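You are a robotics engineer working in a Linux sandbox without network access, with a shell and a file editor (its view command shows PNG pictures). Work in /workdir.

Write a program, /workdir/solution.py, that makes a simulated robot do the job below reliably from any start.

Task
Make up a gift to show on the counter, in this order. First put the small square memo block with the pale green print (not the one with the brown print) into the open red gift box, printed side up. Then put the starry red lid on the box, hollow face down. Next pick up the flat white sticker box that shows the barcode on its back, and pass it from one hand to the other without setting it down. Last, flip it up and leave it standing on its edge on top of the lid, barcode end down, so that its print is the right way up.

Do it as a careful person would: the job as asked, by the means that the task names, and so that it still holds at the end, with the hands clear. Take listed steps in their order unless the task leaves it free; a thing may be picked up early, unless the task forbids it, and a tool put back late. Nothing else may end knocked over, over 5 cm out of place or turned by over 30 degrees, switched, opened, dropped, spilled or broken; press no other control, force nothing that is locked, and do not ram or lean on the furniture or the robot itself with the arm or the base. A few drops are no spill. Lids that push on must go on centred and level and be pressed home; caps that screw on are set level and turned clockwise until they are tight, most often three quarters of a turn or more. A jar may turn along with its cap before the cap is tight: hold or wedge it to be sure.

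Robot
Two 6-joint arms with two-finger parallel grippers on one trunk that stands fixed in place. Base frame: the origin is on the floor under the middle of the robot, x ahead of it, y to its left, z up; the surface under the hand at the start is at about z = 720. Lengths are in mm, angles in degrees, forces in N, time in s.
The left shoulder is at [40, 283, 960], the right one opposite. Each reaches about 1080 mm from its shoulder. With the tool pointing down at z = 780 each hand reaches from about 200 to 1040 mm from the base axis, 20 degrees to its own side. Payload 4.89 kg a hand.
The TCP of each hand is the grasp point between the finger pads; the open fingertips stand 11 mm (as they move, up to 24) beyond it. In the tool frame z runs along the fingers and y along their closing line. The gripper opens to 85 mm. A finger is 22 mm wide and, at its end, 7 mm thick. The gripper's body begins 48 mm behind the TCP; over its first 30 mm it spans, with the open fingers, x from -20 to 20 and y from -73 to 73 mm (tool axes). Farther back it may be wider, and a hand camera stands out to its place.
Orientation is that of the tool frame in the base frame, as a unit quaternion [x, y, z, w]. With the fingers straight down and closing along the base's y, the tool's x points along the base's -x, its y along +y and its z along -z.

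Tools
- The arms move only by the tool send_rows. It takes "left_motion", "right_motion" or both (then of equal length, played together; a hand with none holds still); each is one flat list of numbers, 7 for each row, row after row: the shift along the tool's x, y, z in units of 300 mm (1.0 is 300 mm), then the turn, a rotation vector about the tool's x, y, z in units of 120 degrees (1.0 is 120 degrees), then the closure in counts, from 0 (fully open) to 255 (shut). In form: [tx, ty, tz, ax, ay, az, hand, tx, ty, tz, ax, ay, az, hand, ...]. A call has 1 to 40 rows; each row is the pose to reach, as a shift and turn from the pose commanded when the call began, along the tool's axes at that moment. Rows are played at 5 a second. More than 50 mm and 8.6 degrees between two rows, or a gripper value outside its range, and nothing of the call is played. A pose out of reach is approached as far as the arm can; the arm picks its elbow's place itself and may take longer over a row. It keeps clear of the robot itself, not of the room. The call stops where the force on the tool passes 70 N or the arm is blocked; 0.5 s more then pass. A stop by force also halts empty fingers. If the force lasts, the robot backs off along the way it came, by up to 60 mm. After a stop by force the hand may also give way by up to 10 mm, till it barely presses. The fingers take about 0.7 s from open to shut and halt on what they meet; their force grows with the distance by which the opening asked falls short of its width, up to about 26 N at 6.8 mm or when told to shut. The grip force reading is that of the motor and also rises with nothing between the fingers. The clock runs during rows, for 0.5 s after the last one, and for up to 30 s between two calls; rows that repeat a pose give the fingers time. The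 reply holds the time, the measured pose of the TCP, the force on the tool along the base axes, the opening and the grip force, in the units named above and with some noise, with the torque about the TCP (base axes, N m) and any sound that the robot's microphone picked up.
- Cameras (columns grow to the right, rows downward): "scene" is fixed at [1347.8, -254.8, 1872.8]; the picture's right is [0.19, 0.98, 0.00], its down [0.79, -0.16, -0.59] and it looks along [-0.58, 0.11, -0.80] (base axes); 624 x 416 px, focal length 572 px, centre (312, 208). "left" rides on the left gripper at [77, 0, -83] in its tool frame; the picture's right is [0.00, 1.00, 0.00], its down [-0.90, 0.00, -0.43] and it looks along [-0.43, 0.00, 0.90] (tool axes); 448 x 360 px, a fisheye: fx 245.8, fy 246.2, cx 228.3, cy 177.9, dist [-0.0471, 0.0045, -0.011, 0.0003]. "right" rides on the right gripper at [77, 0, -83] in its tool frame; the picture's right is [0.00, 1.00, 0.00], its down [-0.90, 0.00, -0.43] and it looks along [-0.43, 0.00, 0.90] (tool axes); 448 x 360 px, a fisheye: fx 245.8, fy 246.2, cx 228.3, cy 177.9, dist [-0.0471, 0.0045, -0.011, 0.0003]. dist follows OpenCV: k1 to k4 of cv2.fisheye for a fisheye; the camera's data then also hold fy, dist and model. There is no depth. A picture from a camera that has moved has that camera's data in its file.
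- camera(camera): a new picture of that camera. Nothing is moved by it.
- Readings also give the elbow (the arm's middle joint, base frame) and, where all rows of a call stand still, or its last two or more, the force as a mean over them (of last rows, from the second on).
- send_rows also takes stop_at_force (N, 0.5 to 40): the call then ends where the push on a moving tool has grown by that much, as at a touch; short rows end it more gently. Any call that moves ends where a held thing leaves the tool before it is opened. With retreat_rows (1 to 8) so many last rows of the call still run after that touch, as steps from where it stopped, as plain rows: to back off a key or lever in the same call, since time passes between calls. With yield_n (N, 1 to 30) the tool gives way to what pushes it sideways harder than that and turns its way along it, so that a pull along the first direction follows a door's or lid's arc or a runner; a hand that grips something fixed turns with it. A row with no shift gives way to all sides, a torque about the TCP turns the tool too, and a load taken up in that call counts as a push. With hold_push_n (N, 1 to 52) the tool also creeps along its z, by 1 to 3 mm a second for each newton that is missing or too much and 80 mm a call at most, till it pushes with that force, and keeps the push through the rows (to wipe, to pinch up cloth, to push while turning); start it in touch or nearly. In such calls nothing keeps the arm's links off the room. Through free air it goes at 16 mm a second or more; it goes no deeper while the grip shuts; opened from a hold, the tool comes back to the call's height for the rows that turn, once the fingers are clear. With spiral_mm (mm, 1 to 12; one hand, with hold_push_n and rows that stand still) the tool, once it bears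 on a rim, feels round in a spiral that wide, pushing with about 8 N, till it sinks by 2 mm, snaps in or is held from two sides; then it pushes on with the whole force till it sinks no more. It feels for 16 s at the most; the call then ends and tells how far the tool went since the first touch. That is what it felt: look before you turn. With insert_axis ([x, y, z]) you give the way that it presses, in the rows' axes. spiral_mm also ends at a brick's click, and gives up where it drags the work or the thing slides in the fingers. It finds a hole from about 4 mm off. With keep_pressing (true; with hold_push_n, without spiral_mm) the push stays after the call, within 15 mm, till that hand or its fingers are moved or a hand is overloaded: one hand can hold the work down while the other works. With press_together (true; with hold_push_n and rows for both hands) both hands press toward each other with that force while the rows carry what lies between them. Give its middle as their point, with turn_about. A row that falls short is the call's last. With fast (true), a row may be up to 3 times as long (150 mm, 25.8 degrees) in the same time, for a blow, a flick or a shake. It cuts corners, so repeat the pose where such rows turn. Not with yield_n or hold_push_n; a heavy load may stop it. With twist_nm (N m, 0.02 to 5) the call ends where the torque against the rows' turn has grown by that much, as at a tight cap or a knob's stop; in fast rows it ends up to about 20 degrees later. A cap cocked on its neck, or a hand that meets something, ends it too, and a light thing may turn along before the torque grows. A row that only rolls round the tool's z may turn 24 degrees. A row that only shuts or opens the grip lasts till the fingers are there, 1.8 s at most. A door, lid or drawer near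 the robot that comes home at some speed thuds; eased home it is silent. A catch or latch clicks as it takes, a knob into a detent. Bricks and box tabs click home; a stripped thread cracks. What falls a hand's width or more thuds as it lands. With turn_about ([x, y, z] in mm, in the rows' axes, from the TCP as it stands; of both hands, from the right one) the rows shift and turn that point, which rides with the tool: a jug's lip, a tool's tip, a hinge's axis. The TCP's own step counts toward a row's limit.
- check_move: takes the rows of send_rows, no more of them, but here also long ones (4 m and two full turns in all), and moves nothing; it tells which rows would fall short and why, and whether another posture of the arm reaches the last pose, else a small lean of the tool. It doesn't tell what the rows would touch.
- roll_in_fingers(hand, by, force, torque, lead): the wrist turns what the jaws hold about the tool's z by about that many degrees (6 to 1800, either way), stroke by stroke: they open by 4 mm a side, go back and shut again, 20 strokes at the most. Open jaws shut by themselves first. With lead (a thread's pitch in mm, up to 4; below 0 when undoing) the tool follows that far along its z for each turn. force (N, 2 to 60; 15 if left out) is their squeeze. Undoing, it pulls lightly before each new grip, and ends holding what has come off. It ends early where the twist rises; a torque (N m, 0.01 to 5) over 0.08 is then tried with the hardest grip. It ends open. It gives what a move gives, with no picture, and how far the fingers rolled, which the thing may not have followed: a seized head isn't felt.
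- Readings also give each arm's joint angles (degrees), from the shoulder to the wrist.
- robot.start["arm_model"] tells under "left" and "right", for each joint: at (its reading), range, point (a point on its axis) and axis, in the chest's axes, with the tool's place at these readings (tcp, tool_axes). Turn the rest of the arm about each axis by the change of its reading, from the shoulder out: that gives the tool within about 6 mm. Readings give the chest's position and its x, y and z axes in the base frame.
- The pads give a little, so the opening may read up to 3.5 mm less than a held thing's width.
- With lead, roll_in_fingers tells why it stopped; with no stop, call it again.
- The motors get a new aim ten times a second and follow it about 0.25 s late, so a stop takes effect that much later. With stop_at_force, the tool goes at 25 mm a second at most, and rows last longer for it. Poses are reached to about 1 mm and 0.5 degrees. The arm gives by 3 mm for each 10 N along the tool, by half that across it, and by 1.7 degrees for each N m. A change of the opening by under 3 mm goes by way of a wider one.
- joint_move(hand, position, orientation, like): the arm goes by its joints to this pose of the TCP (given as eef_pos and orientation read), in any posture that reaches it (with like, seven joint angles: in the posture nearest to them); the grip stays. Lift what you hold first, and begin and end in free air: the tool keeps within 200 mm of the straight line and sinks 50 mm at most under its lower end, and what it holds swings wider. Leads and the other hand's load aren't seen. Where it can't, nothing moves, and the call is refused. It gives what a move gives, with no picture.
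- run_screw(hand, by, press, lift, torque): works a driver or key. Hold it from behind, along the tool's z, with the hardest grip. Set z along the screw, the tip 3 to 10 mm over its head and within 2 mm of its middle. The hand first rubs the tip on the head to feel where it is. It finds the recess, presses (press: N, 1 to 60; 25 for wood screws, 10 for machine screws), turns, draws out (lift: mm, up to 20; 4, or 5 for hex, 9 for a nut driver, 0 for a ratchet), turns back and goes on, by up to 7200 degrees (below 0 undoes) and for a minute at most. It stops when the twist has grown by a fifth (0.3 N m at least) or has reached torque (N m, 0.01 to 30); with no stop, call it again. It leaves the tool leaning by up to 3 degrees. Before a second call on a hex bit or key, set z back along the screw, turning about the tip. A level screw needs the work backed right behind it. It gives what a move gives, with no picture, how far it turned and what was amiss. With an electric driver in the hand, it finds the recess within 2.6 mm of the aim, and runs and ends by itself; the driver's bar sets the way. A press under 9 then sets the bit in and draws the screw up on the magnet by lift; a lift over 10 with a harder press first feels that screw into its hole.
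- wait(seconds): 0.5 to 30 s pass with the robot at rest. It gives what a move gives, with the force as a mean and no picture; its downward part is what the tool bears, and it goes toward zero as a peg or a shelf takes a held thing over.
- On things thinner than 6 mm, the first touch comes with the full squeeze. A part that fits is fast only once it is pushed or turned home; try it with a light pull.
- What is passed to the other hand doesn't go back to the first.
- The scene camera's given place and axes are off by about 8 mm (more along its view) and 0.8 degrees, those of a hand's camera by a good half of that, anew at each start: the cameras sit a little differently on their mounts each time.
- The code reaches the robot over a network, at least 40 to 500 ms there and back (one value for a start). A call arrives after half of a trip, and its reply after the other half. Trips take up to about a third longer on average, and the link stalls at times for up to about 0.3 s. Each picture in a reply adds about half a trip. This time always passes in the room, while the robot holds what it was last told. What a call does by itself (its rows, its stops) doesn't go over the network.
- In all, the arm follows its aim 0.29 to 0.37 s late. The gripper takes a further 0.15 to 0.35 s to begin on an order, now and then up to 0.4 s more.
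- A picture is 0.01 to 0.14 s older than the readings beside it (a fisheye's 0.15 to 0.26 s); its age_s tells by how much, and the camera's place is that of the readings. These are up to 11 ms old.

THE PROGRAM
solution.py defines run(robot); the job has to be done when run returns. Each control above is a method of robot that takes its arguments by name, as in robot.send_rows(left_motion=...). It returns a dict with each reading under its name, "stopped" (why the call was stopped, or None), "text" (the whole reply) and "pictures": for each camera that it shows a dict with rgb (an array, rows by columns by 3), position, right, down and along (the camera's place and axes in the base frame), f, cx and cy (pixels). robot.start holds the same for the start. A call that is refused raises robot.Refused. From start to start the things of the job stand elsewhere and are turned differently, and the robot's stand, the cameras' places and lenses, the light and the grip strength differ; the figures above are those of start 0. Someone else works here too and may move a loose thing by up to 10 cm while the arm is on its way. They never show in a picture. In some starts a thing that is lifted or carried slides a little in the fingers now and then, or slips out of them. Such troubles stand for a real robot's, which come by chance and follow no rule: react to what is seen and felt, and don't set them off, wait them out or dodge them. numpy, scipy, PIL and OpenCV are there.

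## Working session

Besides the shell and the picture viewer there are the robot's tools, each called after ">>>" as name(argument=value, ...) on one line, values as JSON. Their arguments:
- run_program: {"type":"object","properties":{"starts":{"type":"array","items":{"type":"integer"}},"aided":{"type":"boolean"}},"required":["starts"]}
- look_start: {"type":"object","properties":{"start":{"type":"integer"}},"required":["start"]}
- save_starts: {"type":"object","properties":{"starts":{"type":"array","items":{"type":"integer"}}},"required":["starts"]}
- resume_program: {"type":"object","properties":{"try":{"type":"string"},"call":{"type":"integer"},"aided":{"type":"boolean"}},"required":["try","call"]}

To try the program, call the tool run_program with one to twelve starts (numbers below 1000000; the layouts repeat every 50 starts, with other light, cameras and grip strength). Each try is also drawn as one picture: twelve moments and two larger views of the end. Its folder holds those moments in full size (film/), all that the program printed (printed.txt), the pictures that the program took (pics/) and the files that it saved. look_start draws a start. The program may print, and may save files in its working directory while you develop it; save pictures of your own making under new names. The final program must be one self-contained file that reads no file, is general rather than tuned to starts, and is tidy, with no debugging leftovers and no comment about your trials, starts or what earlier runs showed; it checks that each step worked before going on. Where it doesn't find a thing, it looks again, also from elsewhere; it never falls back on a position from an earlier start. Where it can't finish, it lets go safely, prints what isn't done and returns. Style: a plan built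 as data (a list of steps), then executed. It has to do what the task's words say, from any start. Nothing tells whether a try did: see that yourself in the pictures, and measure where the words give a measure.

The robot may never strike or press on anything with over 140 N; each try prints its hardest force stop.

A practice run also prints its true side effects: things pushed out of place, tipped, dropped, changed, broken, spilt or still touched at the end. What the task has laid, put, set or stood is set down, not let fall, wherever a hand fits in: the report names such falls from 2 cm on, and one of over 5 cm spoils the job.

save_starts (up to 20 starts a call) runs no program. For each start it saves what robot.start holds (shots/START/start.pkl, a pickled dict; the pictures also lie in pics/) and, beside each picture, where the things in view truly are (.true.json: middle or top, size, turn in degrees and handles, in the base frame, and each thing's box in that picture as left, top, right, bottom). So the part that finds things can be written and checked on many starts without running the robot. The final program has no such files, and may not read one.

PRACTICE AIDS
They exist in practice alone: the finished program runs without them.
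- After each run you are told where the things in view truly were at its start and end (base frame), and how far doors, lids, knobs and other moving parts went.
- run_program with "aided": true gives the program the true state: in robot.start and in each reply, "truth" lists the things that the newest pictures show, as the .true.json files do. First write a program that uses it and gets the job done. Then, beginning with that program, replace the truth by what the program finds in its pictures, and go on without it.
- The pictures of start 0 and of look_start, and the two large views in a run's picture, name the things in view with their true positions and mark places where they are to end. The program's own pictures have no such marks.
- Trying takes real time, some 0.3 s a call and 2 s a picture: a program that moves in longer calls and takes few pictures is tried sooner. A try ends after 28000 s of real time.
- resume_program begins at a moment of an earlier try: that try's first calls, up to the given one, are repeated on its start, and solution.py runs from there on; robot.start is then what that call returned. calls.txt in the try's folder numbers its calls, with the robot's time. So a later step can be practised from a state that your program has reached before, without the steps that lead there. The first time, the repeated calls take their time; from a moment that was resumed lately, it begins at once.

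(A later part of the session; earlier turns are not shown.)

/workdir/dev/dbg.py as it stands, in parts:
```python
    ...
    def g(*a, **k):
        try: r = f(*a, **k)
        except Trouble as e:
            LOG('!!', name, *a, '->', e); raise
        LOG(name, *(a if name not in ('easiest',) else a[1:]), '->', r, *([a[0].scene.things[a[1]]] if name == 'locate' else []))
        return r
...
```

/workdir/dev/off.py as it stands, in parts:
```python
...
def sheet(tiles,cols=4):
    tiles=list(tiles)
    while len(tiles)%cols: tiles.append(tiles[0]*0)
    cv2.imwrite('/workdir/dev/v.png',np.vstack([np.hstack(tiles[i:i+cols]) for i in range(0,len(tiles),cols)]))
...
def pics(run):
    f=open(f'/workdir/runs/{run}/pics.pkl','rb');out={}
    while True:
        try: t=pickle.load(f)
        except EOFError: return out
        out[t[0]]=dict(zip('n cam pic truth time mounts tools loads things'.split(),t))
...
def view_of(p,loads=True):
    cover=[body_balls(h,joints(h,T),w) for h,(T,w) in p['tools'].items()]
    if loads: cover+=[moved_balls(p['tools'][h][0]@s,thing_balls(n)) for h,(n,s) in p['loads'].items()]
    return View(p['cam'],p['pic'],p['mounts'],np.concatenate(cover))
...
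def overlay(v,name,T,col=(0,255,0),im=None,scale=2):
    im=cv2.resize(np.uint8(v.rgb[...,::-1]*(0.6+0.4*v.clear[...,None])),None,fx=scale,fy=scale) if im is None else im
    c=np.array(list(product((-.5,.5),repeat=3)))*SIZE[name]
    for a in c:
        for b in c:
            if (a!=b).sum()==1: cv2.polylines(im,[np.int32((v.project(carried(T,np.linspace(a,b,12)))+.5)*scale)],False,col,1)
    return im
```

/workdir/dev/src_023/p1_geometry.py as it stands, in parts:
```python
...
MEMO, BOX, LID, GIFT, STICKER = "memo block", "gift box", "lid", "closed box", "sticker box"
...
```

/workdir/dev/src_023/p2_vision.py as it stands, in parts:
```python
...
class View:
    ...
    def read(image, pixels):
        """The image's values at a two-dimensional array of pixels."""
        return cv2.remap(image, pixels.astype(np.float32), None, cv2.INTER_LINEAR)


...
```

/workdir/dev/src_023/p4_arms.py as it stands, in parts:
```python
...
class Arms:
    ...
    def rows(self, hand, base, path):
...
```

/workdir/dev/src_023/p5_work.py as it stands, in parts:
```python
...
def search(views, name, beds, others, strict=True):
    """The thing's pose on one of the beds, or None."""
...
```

```bash
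cd /workdir; export OMP_NUM_THREADS=1 OPENBLAS_NUM_THREADS=1; python dev/sm.py runs/024_start{100,101,102,103,104,105,108} | sed 's/| follow [^|]*//g; s/| sq [^|]*//g; s/the commanded pose is now the[a-z ]*//g'
```

```text
== runs/024_start100
<mem put 0.3> | <lid put 1.0> | in hand [0 -0.2 0 0 0 0] (s=0.69,f=12,n=87) | #106 !! INJECT  | lay 13.50 [0 0.7 | lay 13.50 [-0.9 1.7 | lay -4.00 [-0.5 0.2 | <clo press 0.0> | proud -1.87 | <sti slide 3.5> | #176 MOVED sticker box [-62.0, 40.0, 0.0] y-93.0 t90 | <sti pinch 0.0> | <sti pass 1.1> | <sti pass 1.1> | #209 !! INJECT  | <sti slide 16.6> | #245 MOVED sticker box [-175.0, -159.0, 0.0] y126.0 t90 | <sti pinch 12.0> | <sti pass 1.0> | <sti pass 1.0> | stands [0 0 1 -1.9 0 -0] (s=0.84,f=71,n=193)
== runs/024_start101
<mem put 0.6> | #44 !! grasp right memo block  -> the right hand missed the memo block | <mem put 0.6> | #51 MOVED memo block [-7.0, -74.0, 0.0] y-80.0 t0 | <mem put 0.6> | <lid put 1.2> | in hand [0.8 0 0 0 0 -0] (s=0.79,f=26,n=87) | #127 !! INJECT  | lay 13.50 [-0.8 -0.1 | lay 13.50 [-0.3 0.3 | lay -4.00 [-0.9 -0.5 | <clo press 0.1> | proud -2.17 | <sti slide 3.5> | #198 MOVED sticker box [-57.0, 38.0, 0.0] y-90.0 t90 | <sti pinch 0.0> | <sti pass 1.1> | <sti pass 1.1> | #233 !! INJECT  | <sti slide 6.3> | #303 !! glance sticker box  -> the sticker box is not where it was | #303 !! slide Move(6.39,slide,sticker box,) -> the sticker box is not where it was | <sti slide 6.3> | #337 !! glance sticker box  -> the sticker box is not where it was | #337 !! slide Move(6.34,slide,sticker box,) -> the sticker box is not where it was | <sti slide 6.5> | #371 !! glance sticker box  -> the sticker box is not where it was | #371 !! slide Move(6.55,slide,sticker box,) -> the sticker box is not where it was | <sti slide 6.6>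 | <sti slide 6.5> | <sti slide 6.5> | <sti slide 6.5> | <sti slide 6.5> | <sti slide 6.5>
== runs/024_start102
<mem put 0.3> | <gif nudge 5.9> | #85 MOVED memo block [-39.0, 0.0, 0.0] y-21.0 t0 | #85 MOVED ed gift box [-38.0, 0.0, 0.0] y-121.0 t0 | <lid shift 4.6> | lay -2.00 [-0.1 -0.4 | #135 MOVED ift box lid [-26.0, 65.0, 0.0] y-39.0 t0 | <lid put 1.0> | in hand [0.6 0 0 0 0 0] (s=0.22,f=1,n=87) | #177 !! INJECT  | <lid put 4.6> | lay -2.00 [-1 1.4 | <lid put 2.4> | in hand [0.1 0 0 0 0 -0] (s=0.77,f=36,n=131) | lay -4.00 [-1.3 1.5 | <clo press 0.1> | proud -1.97 | <sti slide 3.4> | #303 MOVED sticker box [-61.0, -1.0, 0.0] y-91.0 t90 | <sti pinch 0.0> | <sti pass 1.0> | <sti pass 1.0> | #337 !! INJECT  | <sti pinch 0.0> | stands [0 0.2 -0.3 0.3 0 -0] (s=0.88,f=69,n=192)
== runs/024_start103
<mem put 3.9> | #45 !! INJECT  | #50 !! travel left  85.00 -> no free way for the left hand | #50 !! find_lost -> no free way for the left hand | #52 !! travel left  85.00 -> no free way for the left hand | #52 !! find_lost -> no free way for the left hand | #54 !! travel left  85.00 -> no free way for the left hand | #54 !! find_lost -> no free way for the left hand | #57 route l 22.94 | #64 MOVED memo block [25.0, -29.0, 0.0] y40.0 t0 | <mem slide 4.0> | #90 MOVED memo block [-131.0, 0.0, 0.0] y40.0 t0 | <mem put 0.3> | <lid slide 4.3> | #142 MOVED ift box lid [-110.0, -66.0, 0.0] y22.0 t0 | <lid put 1.0> | in hand [0.7 0 0 0 0 0] (s=0.44,f=11,n=90) | lay -4.00 [-0.6 1.1 | <clo press 0.0> | proud -1.97 | <sti slide 3.4> | #239 MOVED sticker box [-61.0, 1.0, 0.0] y-89.0 t90 | <sti pinch 0.0> | <sti pass 1.0> | <sti pass 0.9> | #273 !! INJECT  | stands [0 0.4 0 -0.6 0 0] (s=0.81,f=70,n=188)
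== runs/024_start104
<mem put 0.3> | #43 !! grasp right memo block  -> the right hand missed the memo block | <mem put 0.3> | #51 MOVED memo block [-44.0, -38.0, 0.0] y-68.0 t0 | <mem put 0.3> | #62 !! INJECT  | #74 MOVED memo block [-4.0, -195.0, 4.0] y113.0 t180 | <lid put 1.0> | in hand [0 -0.5 0 0 0 0] (s=0.89,f=18,n=88) | #168 !! INJECT  | lay 13.50 [-1 0.5 | lay 13.50 [0.1 1.3 | lay 13.50 [-1.3 -0.9 | lay 13.50 [0.8 1 | lay 13.50 [0.1 0.3 | lay 13.50 [-0.4 -0.1 | lay 13.50 [0 0.6 | <lid put 3.8> | lay -2.00 [0 -1.1 | <gif nudge 2.3> | #286 MOVED memo block [38.0, -2.0, 0.0] y93.0 t180 | #286 MOVED ed gift box [38.0, 1.0, 0.0] y-84.0 t0 | <lid slide 3.9> | #309 MOVED ift box lid [62.0, -32.0, 0.0] y103.0 t0 | <lid put 1.3> | in hand [0 2.4 0 0 0 -0] (s=0.64,f=25,n=102) | lay -4.00 [-0.8 -0.4 | <clo press 0.0> | proud -1.87 | <sti slide 3.4> | #408 MOVED sticker box [-59.0, 41.0, 0.0] y-92.0 t90 | <sti pinch 0.0> | <sti pass 1.1> | <sti pass 1.1> | stands [0 0.3 0.5 0.6 0 -0] (s=0.91,f=93,n=233)
== runs/024_start105
<mem put 0.5> | <lid put 1.0> | #81 !! feel_way  -> a hand met something on its way | #91 MOVED ift box lid [19.0, -50.0, 0.0] y-31.0 t0 | <gif nudge 2.3> | #114 MOVED memo block [35.0, 3.0, 0.0] y83.0 t0 | #114 MOVED ed gift box [36.0, 3.0, 0.0] y-107.0 t0 | <lid put 2.6> | #137 !! INJECT  | <lid put 1.9> | in hand [0 1.3 0 0 0 0] (s=0.10,f=0,n=59) | lay 13.50 [0.7 0.6 | lay 13.50 [0 -0.8 | lay 13.50 [0.4 0.9 | lay 13.50 [0.3 0.2 | lay -0.50 [0.1 -1.5 | #303 !! glance closed box  -> the closed box is not where it was | <clo press 0.2> | #334 !! glance closed box  -> the closed box is not where it was | <clo press 0.2> | proud 8.03 | <clo press 0.0> | proud 8.53 | <clo press 0.0> | proud 8.23
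== runs/024_start108
<mem put 0.6> | #46 STOP stopped in row 12 (right hand): the held thing left the tool; | #46 !! travel right  None -> stopped in row 12 (right hand): the held thing left the tool; the commanded pose is n | #54 MOVED ed gift box [18.0, 91.0, 0.0] y-86.0 t0 | <mem shift 5.7> | <mem put 0.5> | <lid put 0.5> | #167 !! INJECT  | <lid put 1.0> | in hand [-2.7 0 0 0 0 0] (s=0.16,f=3,n=74) | <lid put 2.3> | #325 !! put_lid_aside -> nothing bears the lid | <lid put 1.5> | #350 !! put_lid_aside -> nothing bears the lid | <lid put 2.4> | #375 !! put_lid_aside -> nothing bears the lid | #375 !! easiest  set the lid down -> no way to set the lid down | #375 !! put_lid_aside -> no way to set the lid down | #375 !! easiest  set the lid down -> no way to set the lid down | #375 !! put_lid_aside -> no way to set the lid down | #375 !! easiest  set the lid down -> no way to set the lid down | #375 !! put_lid_aside -> no way to set the lid down | #375 !! easiest  set the lid down -> no way to set the lid down | #375 !! put_lid_aside -> no way to set the lid down | #375 !! easiest  set the lid down -> no way to set the lid down | #375 !! put_lid_aside -> no way to set the lid down | #375 !! easiest  set the lid down -> no way to set the lid down | #375 !! put_lid_aside -> no way to set the lid down | #375 !! easiest  set the lid down -> no way to set the lid down | #375 !! put_lid_aside -> no way to set the lid down | #375 !! easiest  set the lid down -> no way to set the lid down | #375 !! put_lid_aside -> no way to set the lid down | #375 !! easiest  set the lid down -> no way to set the lid down | #375 !! put_lid_aside -> no way to set the lid down
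```

```bash
cd /workdir; export OMP_NUM_THREADS=1 OPENBLAS_NUM_THREADS=1; awk '{n=substr($2,2)+0} n>=62 && n<=84' runs/024_start104/log.txt | cut -c1-260; cat > /tmp/t7.py <<'E'
exec(open('/workdir/dev/off.py').read())
run='024_start104';P=pics(run);ks=[k for k in P if 62<k<90];print([(k,P[k]['cam']) for k in ks])
t=[]
for k in ks[:6]:
    v=view_of(P[k]);T=P[k]['things'].get(MEMO)
    t.append(cv2.resize(overlay(v,MEMO,T) if T is not None else np.uint8(v.rgb[...,::-1]),(672,540)))
sheet(t,3)
E
python /tmp/t7.py
```

```text
 125.0 #62 r259 find_lost  -> None
 125.0 #62 r259 !! INJECT [memorim,0,50,-10]
 125.0 #63 r262 route left 0.00 55 1.06
 135.5 #65 r276 travel  left [[663.8, -153.0, 817.8] h15.0 z[-0.0, -0.0, -1.0]] -> None
 140.5 #68 r281 recover  -> None
 140.5 #69 r283 route left 0.00 50 1.04
 147.8 #70 r289 travel  left [[420.0, 470.0, 1080.0] h180.0 z[0.0, 0.0, -1.0]] 85.00 -> None
 147.8 #71 r291 route left 0.00 48 0.00
 154.3 #72 r297 travel  left [[623.2, -185.6, 1015.8] h40.0 z[0.13, 0.11, -0.98]] 85.00 -> None
 155.5 #74 r300    truth left memo block [720.0, -128.0, 735.0] 113.0 180; ift box lid [700.0, -442.0, 730.0] 74.0 0; ed gift box [709.0, -132.0, 750.0] -65.0 0; sticker box [641.0, 230.0, 729.0] -90.0 90
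 155.5 #75 r303 route left 0.00 48 0.00
 162.3 #76 r309 travel  left [[420.0, 470.0, 1080.0] h180.0 z[0.0, 0.0, -1.0]] 85.00 -> None
 162.3 #77 r310 route right 0.00 31 0.00
 167.2 #78 r314 travel  right [[654.4, -99.7, 1015.8] h-80.0 z[0.03, -0.17, -0.98]] 85.00 -> None
 168.4 #80 r318    truth right memo block [720.0, -128.0, 735.0] 113.0 180; ift box lid [700.0, -442.0, 730.0] 74.0 0; ed gift box [709.0, -132.0, 750.0] -65.0 0; sticker box [641.0, 230.0, 729.0] -90.0 90
 168.4 #81 r320 route right 0.00 31 0.00
 173.6 #82 r324 travel  right [[420.0, -470.0, 1080.0] h180.0 z[0.0, 0.0, -1.0]] 85.00 -> None
 174.9 #84 r326    truth scene memo block [720.0, -128.0, 735.0] 113.0 180; ift box lid [700.0, -442.0, 730.0] 74.0 0; ed gift box [709.0, -132.0, 750.0] -65.0 0; sticker box [641.0, 230.0, 729.0] -90.0 90
 174.9 #84 r327 locate  memo block [left,right,scene] -> False [[663.6, -151.7, 731.0] h-164.6 z[0.0, 0.0, 1.0]]
 174.9 #84 r328 locate  memo block [left,right,scene] -> False [[663.6, -151.7, 731.0] h-164.6 z[0.0, 0.0, 1.0]]
[(74, 'left'), (80, 'right'), (84, 'scene'), (88, 'left'), (89, 'right')]
```

View /workdir/dev/v.png

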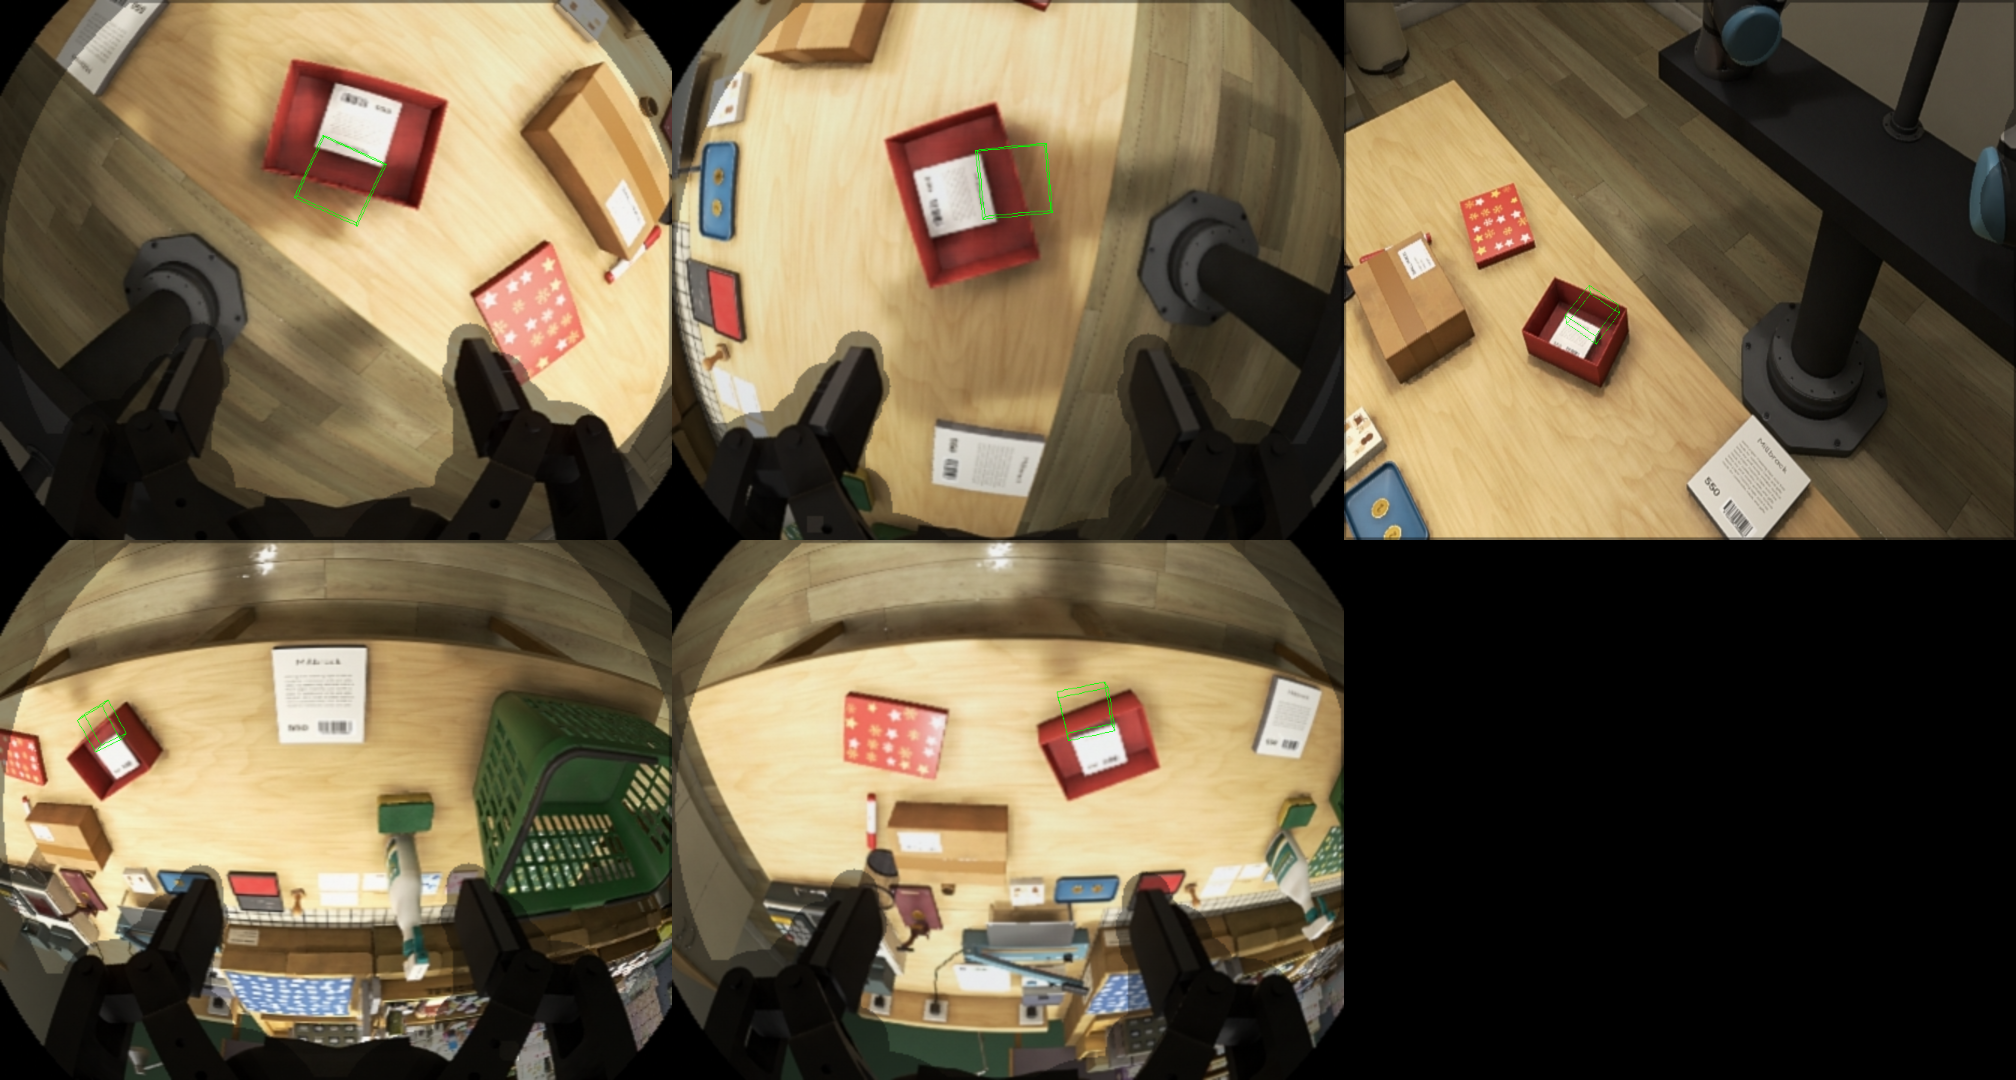

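```bash
cd /workdir; export OMP_NUM_THREADS=1 OPENBLAS_NUM_THREADS=1; python - <<'E'
import re,glob,numpy as np
tot=0
for d in sorted(glob.glob('/workdir/runs/0[12]*_start*')):
    if d[-12:].split('/')[-1][:3]<'015' and '_start' in d and d.split('/')[-1][:3]<'015': continue
    try: L=open(d+'/log.txt').read().split('\n');R=open(d+'/rows.txt').read().split('\n')
    except: continue
    tot+=1;out=[];g=None
    for i,l in enumerate(L):
        p=l.split()
        if len(p)>4 and p[3]=='grasp': g=(float(p[0]),p[4],p[5])
        if len(p)>4 and p[3]=='!!' and ('left the tool' in l or 'is not in the' in l) and p[4] in('travel','touch_down','feel_way') and g:
            r=[x for x in R if x.startswith(p[1]+' ')][0];pos=re.findall(r'(\[[-\d., ]+\]) F',r)[g[1]=='right']
            nxt=[x for x in L[i:] if ' truth ' in x and g[2] in x][:1]
            t=[m for x in nxt for m in re.findall(g[2]+r'[a-z ]* (\[[^\]]*\] \S+ \S+?)(?:;|$)',x) if not '-86.0' in m]
            out.append(f"{p[1]} {g[2]} dt{float(p[0])-g[0]:.1f} at{pos} -> {t}")
    if out: print(d.split('/')[-1],*out,sep='\n    ')
print(tot)
E
```

```text
021_start11
    #40 memo dt5.7 at[741.1, -125.4, 858.0] -> ['[814.0, -156.0, 731.0] -38.0 0']
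    #98 memo dt6.6 at[794.7, -152.5, 996.0] -> ['[815.0, -159.0, 731.0] -34.0 0']
022_start52
    #40 memo dt5.4 at[761.9, 74.1, 884.9] -> ['[734.0, 54.0, 731.0] 124.0 0']
    #70 memo dt5.4 at[785.3, 92.2, 876.1] -> ['[733.0, 56.0, 731.0] 124.0 0']
023_start71
    #283 sticker dt14.9 at[809.4, -115.2, 937.1] -> ['[849.0, -191.0, 729.0] -91.0 90']
    #337 sticker dt7.3 at[665.5, -170.6, 874.9] -> ['[651.0, -238.0, 729.0] -116.0 90']
024_start106
    #46 memo dt7.2 at[754.8, 166.9, 875.9] -> ['[769.0, 178.0, 731.0] -62.0 0']
    #76 memo dt6.4 at[767.2, 176.4, 947.2] -> ['[768.0, 178.0, 731.0] -62.0 0']
024_start108
    #46 memo dt6.5 at[733.3, -103.2, 830.4] -> ['[831.0, -77.0, 755.0] 95.0 90']
67
```

```bash
cd /workdir; export OMP_NUM_THREADS=1 OPENBLAS_NUM_THREADS=1; cat > /tmp/lg.py <<'E'
import sys,re
run,a,b=sys.argv[1],int(sys.argv[2]),int(sys.argv[3]);last=''
for l in open(f'/workdir/runs/{run}/log.txt'):
    p=l.split()
    if len(p)<4 or not p[1].startswith('#') or not a<=int(p[1][1:])<=b or p[3] in('route','travel','find_lost','recover'): continue
    t=' '.join(p[3:])
    if p[3]=='truth':
        t='; '.join(x for x in ' '.join(p[5:]).split('; ') if '-86.0 0' not in x or 'memo' not in x)
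        if len(sys.argv)>4: t='; '.join(x for x in t.split('; ') if re.search(sys.argv[4],x))
        if t==last or not t: continue
        last=t;t='T '+t
    print(p[1],re.sub(r'(?<=\d)\.0\b','',t).replace(', ',' ')[:200])
E
python /tmp/lg.py 024_start108 160 330 'lid|gift'; echo; python /tmp/lg.py 024_start105 136 310 'lid|gift'; echo; python dev/sm.py runs/024_start106 | cut -c1-1500
```

```text
#160 T ift box lid [658 -421 730] -61 0; ed gift box [752 -14 750] -86 0
#160 locate lid [left,right] -> False [[658.5 -420.4 730] h119.4 z[0 0 1]]
#160 locate lid [left,right,scene] -> True [[658.8 -420.2 730] h119.6 z[0 0 1]]
#160 glance lid [left,right] -> True
#162 feel_way {left:[[609 -332.5 737.1] h-60.4 z[0.15 -0.27 -0.95]],right:[[708.6 -507.9 737.1] h119.6 z[-0.15 0.27 -0.95]]} -> None
#165 confirm lid [left,right] -> None
#167 squeezed [[-1.1 -0.8 -0.1 0 -0.4 0],[-1.1 0.4 0.5 -0.2 0.6 0]]
#167 !! INJECT [liddrop,15]
#195 T ift box lid [744 -29 788] -85 12; ed gift box [752 -14 750] -86 0
#205 locate lid [left,right,scene] -> False [[745.6 -35.6 730] h95 z[0 0 1]]
#205 locate lid [left,right,scene] -> False [[745.6 -35.6 730] h95 z[0 0 1]]
#239 locate lid [left,right,scene,left,right,left] -> True [[744.3 -28.4 789.2] h94.9 z[-0.16 -0.12 0.98]]
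#249 locate gift box [right,left] -> True [[751.8 -15.2 750] h94.1 z[0 0 1]]
#251 easiest bring the lid to the box -> Move(1.08,put,lid,{'left': ('[[0 82.3 8.3] h-90 z[-0 -0.56 -0.83]]' 85) 'right': ('[[-10.8 -79.6 20.1] h180 z[0.49 0.24 -0.84]]' 0)},[[751.8 -15.2 772] h94.1 z[0 0 
#259 locate lid [left,right] -> True [[743 -29.9 787.6] h95 z[-0.16 -0.15 0.98]]
#259 glance lid [left,right] -> True
#261 feel_way {left:[[660.8 -36.2 781.5] h-2.4 z[0.68 0.16 -0.71]],right:[[818.9 -38.5 819.6] h-78.7 z[-0.14 0.59 -0.8]]} -> None
#264 confirm lid [left,right] -> None
#266 squeezed [[-0.7 1.1 -1.1 0.4 -0.2 0.1],[-1.4 -1.5 1.9 -0.8 -0.1 0.1]]
#274 T ift box lid [751 -15 859] -86 14; ed gift box [752 -14 750] -86 0
#275 T ift box lid [751 -15 858] -86 14; ed gift box [752 -14 750] -86 0
#275 in hand [-2.7 0 0 -0 0 0] fit(s=0.16,f=3,n=74)
#297 easiest set the lid down -> Move(2.37,put,lid,{'left': ('[[0.6 74.1 52.1] h-97.5 z[0.1 -0.69 -0.72]]' 85) 'right': ('[[-16.4 -68 91.1] h-173.2 z[0.6 0.08 -0.8]]' 0.1)},[[686.8 -217.8 730] h100.9 z[0 0
#325 !! put_lid_aside -> nothing bears the lid
#325 easiest set the lid down -> Move(1.52,put,lid,{'left': ('[[0.6 74.1 52.1] h-97.5 z[0.1 -0.69 -0.72]]' 85) 'right': ('[[-16.4 -68 91.1] h-173.2 z[0.6 0.08 -0.8]]' 0.1)},[[707.8 -332.9 730] h94.8 z[0 0 

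#137 squeezed [[-2.6 -2.8 0.3 -0.3 -0 0.4],[-0.7 0 -0.6 0.5 0.2 -0.3]]
#137 !! INJECT [liddrop,130]
#161 T ift box lid [726 -191 762] 78 22; ed gift box [738 -58 750] -107 0
#171 locate lid [left,right,scene] -> False [[747.5 -186 730] h-108.5 z[0 0 1]]
#171 locate lid [left,right,scene] -> False [[747.5 -186 730] h-108.5 z[0 0 1]]
#205 locate lid [left,right,scene,left,right,left] -> True [[726.1 -191.7 762.6] h77.6 z[-0.02 -0.38 0.92]]
#215 locate gift box [right,left] -> True [[737.5 -59 750] h72.8 z[0 0 1]]
#217 easiest bring the lid to the box -> Move(1.97,put,lid,{'left': ('[[102.3 0 8.3] h180 z[-0.56 0 -0.83]]' 85) 'right': ('[[-99.6 5.6 20.9] h90 z[0.24 -0.25 -0.94]]' 0)},[[737.5 -59 772] h72.8 z[0 0 1]])
#225 locate lid [left,right] -> True [[725.9 -190.2 763.2] h77.6 z[-0.03 -0.38 0.93]]
#225 glance lid [left,right] -> True
#227 feel_way {left:[[745.9 -100.7 809.3] h-100.6 z[-0.09 -0.19 -0.98]],right:[[700 -287.1 745.4] h163.1 z[0.32 0.52 -0.79]]} -> None
#230 confirm lid [left,right] -> None
#232 squeezed [[1.8 -1.6 -0.3 -0.2 -0.1 -0.2],[-0.9 -2 -1.7 0.2 0.7 -0.3]]
#242 T ift box lid [737 -58 834] 73 22; ed gift box [738 -58 750] -107 0
#243 in hand [0 1.3 0 -0 0 0] fit(s=0.10,f=0,n=59)
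#253 lay 13.50 [0.7 0.6 5.6 -431.5 -152.2 60.6] [-0.2 -0.7 14.6 -0.3 0.1 -0.1]
#262 lay 13.50 [0 -0.8 3.9 -390.6 -159.3 10.8] [0.4 -0.1 15 -0.3 0.1 -0]
#271 lay 13.50 [0.4 0.9 5 -412 -97 -4.5] [-0.5 -0.1 14.7 -0.3 0.1 0.1]
#280 lay 13.50 [0.3 0.2 4.9 -293.7 -87.9 -11.5] [0.5 0 14.6 0 -0.3 0.2]
#297 lay -0.50 [0.1 -1.5 8.4 -383.8 582.3 89] [0.1 0.1 1 0.2 -0 0.3]
#301 T ift box lid [738 -62 781] 73 7; ed gift box [738 -57 750] -107 0
#303 locate closed box [left,right] -> False [[739.5 -65.5 751] h72.8 z[0 0 1]]
#303 locate closed box [left,right,scene] -> False [[739.5 -65.5 751] h72.8 z[0 0 1]]
#303 locate closed box [left,right,scene] -> False [[739.5 -65.5 751] h72.8 z[0 0 1]]
#303 !! glance closed box [left,right] -> the closed box is not where it was

== runs/024_start106
<mem put 0.3> | #46 STOP stopped in row 16 (left hand): the held thing left the tool; the commanded pose is now the measured one | #46 SOUND : thud | #46 !! travel left  None -> stopped in row 16 (left hand): the held thing left the tool; the commanded pose is now | #54 MOVED memo block [-20.0, -14.0, 0.0] y-62.0 t0 | <mem put 0.3> | #76 STOP stopped in row 8 (left hand): the held thing left the tool; the commanded pose is now the measured one | #76 SOUND : thud | #76 !! travel left  None -> stopped in row 8 (left hand): the held thing left the tool; the commanded pose is now  | <mem put 0.3> | <lid put 0.0> | sq -0.1 -0.8 0.3 -0.3 | #145 !! INJECT  | <lid put 1.0> | sq -0.7 1.1 0.8 -1.6 | in hand [-4.1 0 0 0 0 0] (s=0.62,f=11,n=86) | lay 13.50 [0 0.5 | lay 13.50 [0 0.8 | lay 13.50 [-0.1 0.5 | lay -7.50 [0.3 -0.9 | #306 !! glance closed box  -> the closed box is not where it was | <clo press 0.1> | <clo press 0.0> | proud -4.83 | <sti slide 4.5> | #398 MOVED sticker box [-63.0, 40.0, 0.0] y-86.0 t90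 | <sti pinch 0.5> | <sti pass 1.2> | #416 !! INJECT  | #418 SOUND : thud | #426 MOVED sticker box [-147.0, 29.0, -720.0] y73.0 t90 | #470 !! find_lost -> the sticker box is not found | #518 !! find_lost -> the sticker box is not found | #566 !! find_lost -> the sticker box is not found | #614 !! find_lost -> the sticker box is not found | #662 !! find_lost -> the sticker box is not found | #710 !! find_lost -> the sticker box is not found | #758 !! find_lost -> the sticker box is 
```

```bash
cd /workdir; export OMP_NUM_THREADS=1 OPENBLAS_NUM_THREADS=1; for r in 022_start54 021_start11 024_start110 024_start109; do echo == $r; grep -n "left the tool\|thud" runs/$r/rows.txt runs/$r/log.txt | cut -c1-150 | head -12; python /tmp/lg.py $r 30 130 'memo' | grep -v "easiest\|feel_way\|glance" | head -24| cut -c1-150; done
```

```text
== 022_start54
runs/022_start54/rows.txt:22:#38 94.9 send_rows {'right_motion': 8} [419.3, 468.7, 1079.3] F[-0.4, -0.4, -0.1] M[-0.02, 0.0, -0.01] w85.3 g0.0 q[-29.5
runs/022_start54/rows.txt:124:#190 408.0 send_rows {'right_motion': 5} [418.2, 469.7, 1081.0] F[-0.4, 0.4, -0.1] M[-0.01, -0.04, -0.03] w85.3 g0.2 q[-
runs/022_start54/log.txt:26:  92.0 #38 r211 STOP stopped in row 8 (right hand): the held thing left the tool; the commanded pose is now the measured o
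runs/022_start54/log.txt:140: 406.2 #190 r694 STOP stopped in row 5 (right hand): the held thing left the tool; the commanded pose is now the measured
#32 T memo block [768 105 731] -70 0
#33 locate memo block [right] -> True [[767 105.9 731] h20.1 z[0 0 1]]
#37 grasp right memo block [[767 105.9 731] h20.1 z[0 0 1]] -> None
#38 STOP stopped in row 8 (right hand): the held thing left the tool; the commanded pose is now the measured one
#46 T memo block [766 106 731] -70 0
#56 locate memo block [left,right,scene] -> True [[765.6 105.8 731] h20 z[0 0 1]]
#61 locate memo block [right] -> True [[766.5 106.4 731] h20.1 z[0 0 1]]
#65 grasp right memo block [[766.5 106.4 731] h20.1 z[0 0 1]] -> None
#74 T memo block [767 106 731] -70 0
#84 locate memo block [left,right,scene] -> True [[766.5 106.3 731] h20.6 z[0 0 1]]
#89 locate memo block [left] -> True [[767.1 107.3 731] h20.5 z[0 0 1]]
#93 grasp left memo block [[767.1 107.3 731] h20.5 z[0 0 1]] -> None
#98 T memo block [708 -133 818] -74 0
#99 locate gift box [left] -> True [[709.8 -130.5 750] h115.3 z[0 0 1]]
#102 touch_down left [[709.3 -131.3 743.4] h-164.3 z[0 -0 -1]] 20 -> None
#108 T memo block [709 -131 735] -74 0
#108 locate gift box [left] -> True [[709.2 -130.4 750] h115.1 z[0 0 1]]
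#108 ===== put the lid on the gift box {lid:[[700.2 -441.6 730] h74.3 z[0 0 1]],gift box:[[709.2 -130.4 750] h115.1 z[0 0 1]],sticker box:[[640.5 230.
#118 locate gift box [left,right] -> True [[708.2 -130.9 750] h115.3 z[0 0 1]]
#128 locate lid [left,right] -> True [[700.7 -441.5 730] h74.2 z[0 0 1]]
== 021_start11
runs/021_start11/rows.txt:23:#40 87.1 send_rows {'right_motion': 12} [421.7, 470.1, 1081.6] F[0.0, -0.1, -0.2] M[-0.02, 0.01, 0.03] w85.2 g0.0 q[-29.4
runs/021_start11/rows.txt:58:#98 203.4 send_rows {'right_motion': 38} [420.6, 469.0, 1080.4] F[0.0, 0.2, 0.2] M[-0.01, 0.03, -0.01] w85.2 g0.1 q[-29.3
runs/021_start11/rows.txt:75:#126 258.6 send_rows {'right_motion': 8} [419.4, 469.9, 1080.1] F[1.8, 0.3, -0.2] M[-0.01, 0.02, -0.03] w85.2 g0.0 q[-29.
runs/021_start11/rows.txt:185:#296 586.1 send_rows {'right_motion': 5} [419.0, 470.9, 1078.0] F[0.7, -0.9, 0.4] M[0.0, 0.01, 0.01] w85.4 g0.0 q[-30.0,
runs/021_start11/log.txt:28:  83.8 #40 r253 STOP stopped in row 10 (right hand): the held thing left the tool; the commanded pose is now the measured 
runs/021_start11/log.txt:29:  87.1 #40 r253 !! travel  right [[669.5, -96.4, 825.1] h-144.0 z[0.0, -0.0, -1.0]] -> stopped in row 10 (right hand): the
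runs/021_start11/log.txt:84: 199.1 #98 r497 STOP stopped in row 14 (right hand): the held thing left the tool; the commanded pose is now the measured 
runs/021_start11/log.txt:85: 199.1 #98 r497 SOUND : thud
runs/021_start11/log.txt:87: 203.4 #98 r497 !! travel  right [[667.7, -97.6, 827.0] h-164.1 z[0.0, -0.0, -1.0]] -> stopped in row 14 (right hand): the
runs/021_start11/log.txt:114: 256.2 #126 r607 STOP stopped in row 8 (right hand): the held thing left the tool; the commanded pose is now the measured
runs/021_start11/log.txt:234: 584.6 #296 r1287 STOP stopped in row 5 (right hand): the held thing left the tool; the commanded pose is now the measure
#32 T memo block [814 -154 731] -38 0
#33 locate memo block [right] -> True [[813.9 -152.6 731] h52.2 z[0 0 1]]
#37 grasp right memo block [[813.9 -152.6 731] h52.2 z[0 0 1]] -> None
#40 STOP stopped in row 10 (right hand): the held thing left the tool; the commanded pose is now the measured one
#40 !! travel right [[669.5 -96.4 825.1] h-144 z[0 -0 -1]] -> stopped in row 10 (right hand): the held thing left the tool; the commanded pose is now 
#48 T memo block [814 -156 731] -38 0
#58 locate memo block [left,right,scene] -> True [[813.9 -155.9 731] h52.5 z[0 0 1]]
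#58 locate memo block [left,right,scene] -> True [[813.9 -155.9 731] h52.5 z[0 0 1]]
#63 locate memo block [right] -> True [[814.4 -156.5 731] h52.7 z[0 0 1]]
#67 grasp right memo block [[814.4 -156.5 731] h52.7 z[0 0 1]] -> None
#76 T memo block [814 -160 731] -34 0
#86 locate memo block [left,right,scene] -> True [[813.4 -159.7 731] h55.9 z[0 0 1]]
#86 locate memo block [left,right,scene] -> True [[813.4 -159.7 731] h55.9 z[0 0 1]]
#91 locate memo block [right] -> True [[812.7 -159.6 731] h55.8 z[0 0 1]]
#95 grasp right memo block [[812.7 -159.6 731] h55.8 z[0 0 1]] -> None
#98 STOP stopped in row 14 (right hand): the held thing left the tool; the commanded pose is now the measured one
#98 SOUND : thud
#98 !! travel right [[667.7 -97.6 827] h-164.1 z[0 -0 -1]] -> stopped in row 14 (right hand): the held thing left the tool; the commanded pose is now 
#106 T memo block [815 -159 731] -34 0
#116 locate memo block [left,right,scene] -> True [[815.1 -159.2 731] h55.9 z[0 0 1]]
#116 locate memo block [left,right,scene] -> True [[815.1 -159.2 731] h55.9 z[0 0 1]]
#121 locate memo block [right] -> True [[816.2 -158.8 731] h56 z[0 0 1]]
#125 grasp right memo block [[816.2 -158.8 731] h56 z[0 0 1]] -> None
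#126 STOP stopped in row 8 (right hand): the held thing left the tool; the commanded pose is now the measured one
== 024_start110
runs/024_start110/rows.txt:52:#91 182.8 send_rows {'left_motion': 15} [758.5, -176.0, 907.7] F[-0.7, -0.6, -0.3] M[-0.04, 0.01, 0.0] w58.3 g0.0 q[28.5
runs/024_start110/rows.txt:207:#320 633.8 send_rows {'left_motion': 5} [888.5, 50.4, 806.7] F[0.5, 0.4, -0.6] M[0.05, 0.06, -0.02] w60.4 g0.1 q[13.7, 
runs/024_start110/log.txt:79: 180.2 #90 r332 SOUND : thud
runs/024_start110/log.txt:80: 182.0 #91 r333 STOP stopped in row 1 (left hand): the held thing left the tool; the commanded pose is now the measured o
runs/024_start110/log.txt:247: 632.3 #320 r1070 STOP stopped in row 5 (left hand): the held thing left the tool; the commanded pose is now the measure
#30 T memo block [808 -116 731] 117 0
#34 scene camera set() 0.9447809 [fit(s=0.95,f=37,n=96),fit(s=1.00,f=36,n=106),fit(s=1.00,f=40,n=88),fit(s=1.00,f=22,n=44)]
#34 ===== put the memo block into the gift box {lid:[[754 -422.1 730] h126.3 z[0 0 1]],gift box:[[911.6 79.4 750] h48.2 z[0 0 1]],sticker box:[[690.3 
#39 locate memo block [left] -> True [[808.5 -115.2 731] h26.8 z[0 0 1]]
#43 grasp left memo block [[808.5 -115.2 731] h26.8 z[0 0 1]] -> None
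#62 locate memo block [left,right,scene] -> True [[807.3 -116.4 731] h26.7 z[0 0 1]]
#67 locate memo block [left] -> True [[806 -117.5 731] h26.9 z[0 0 1]]
#71 !! grasp left memo block [[806 -117.5 731] h26.9 z[0 0 1]] -> the left hand missed the memo block
#78 T memo block [759 -178 731] 117 0
#79 locate memo block [left] -> True [[757.7 -177.5 731] h27.4 z[0 0 1]]
#84 locate memo block [left] -> True [[760.1 -178.8 731] h27.2 z[0 0 1]]
#88 grasp left memo block [[760.1 -178.8 731] h27.2 z[0 0 1]] -> None
#89 !! INJECT [memoflip,95]
#90 SOUND : thud
#91 STOP stopped in row 1 (left hand): the held thing left the tool; the commanded pose is now the measured one
#109 locate memo block [left,right,scene] -> True [[759 -178.7 731] h27.3 z[0 0 1]]
#114 locate memo block [left] -> True [[758 -177.3 731] h27.2 z[0 0 1]]
#118 grasp left memo block [[758 -177.3 731] h27.2 z[0 0 1]] -> None
#123 T memo block [908 82 816] 138 0
#124 locate gift box [left] -> True [[908.9 81.2 750] h48.3 z[0 0 1]]
#127 touch_down left [[900.3 87.9 746.5] h-41.8 z[0.31 -0.27 -0.91]] 20 -> None
== 024_start109
runs/024_start109/rows.txt:22:#44 85.6 send_rows {'right_motion': 8} [418.7, 469.3, 1077.1] F[0.1, 0.3, 0.4] M[-0.02, 0.0, -0.01] w85.2 g0.1 q[-29.7, 
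runs/024_start109/log.txt:33:  82.8 #44 r201 STOP stopped in row 8 (right hand): the held thing left the tool; the commanded pose is now the measured 
#30 T memo block [808 -151 731] 40 0
#34 scene camera set() 0.8915534 [fit(s=1.00,f=38,n=96),fit(s=0.90,f=35,n=106),fit(s=0.95,f=38,n=88),fit(s=1.00,f=22,n=44)]
#34 ===== put the memo block into the gift box {lid:[[662.1 -449.4 730] h172.6 z[0 0 1]],gift box:[[630.4 48.2 750] h12.5 z[0 0 1]],sticker box:[[639.
#39 locate memo block [right] -> True [[806.9 -150.8 731] h39.8 z[0 0 1]]
#43 grasp right memo block [[806.9 -150.8 731] h39.8 z[0 0 1]] -> None
#44 STOP stopped in row 8 (right hand): the held thing left the tool; the commanded pose is now the measured one
#52 T memo block [807 -151 731] 40 0
#62 locate memo block [left,right,scene] -> True [[806.4 -150.5 731] h40.1 z[0 0 1]]
#67 locate memo block [right] -> True [[807.8 -151.1 731] h40.1 z[0 0 1]]
#71 grasp right memo block [[807.8 -151.1 731] h40.1 z[0 0 1]] -> None
#72 !! INJECT [memorim,60,0,-10]
#84 T memo block [627 59 735] -176 180
#94 locate memo block [left,right,scene] -> False [[688.7 62.5 731] h2.3 z[0 0 1]]
#94 locate memo block [left,right,scene] -> False [[688.7 62.5 731] h2.3 z[0 0 1]]
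#128 locate memo block [left,right,scene,left,right,left] -> True [[626.1 59 735.8] h-85.4 z[0 0 1]]
```

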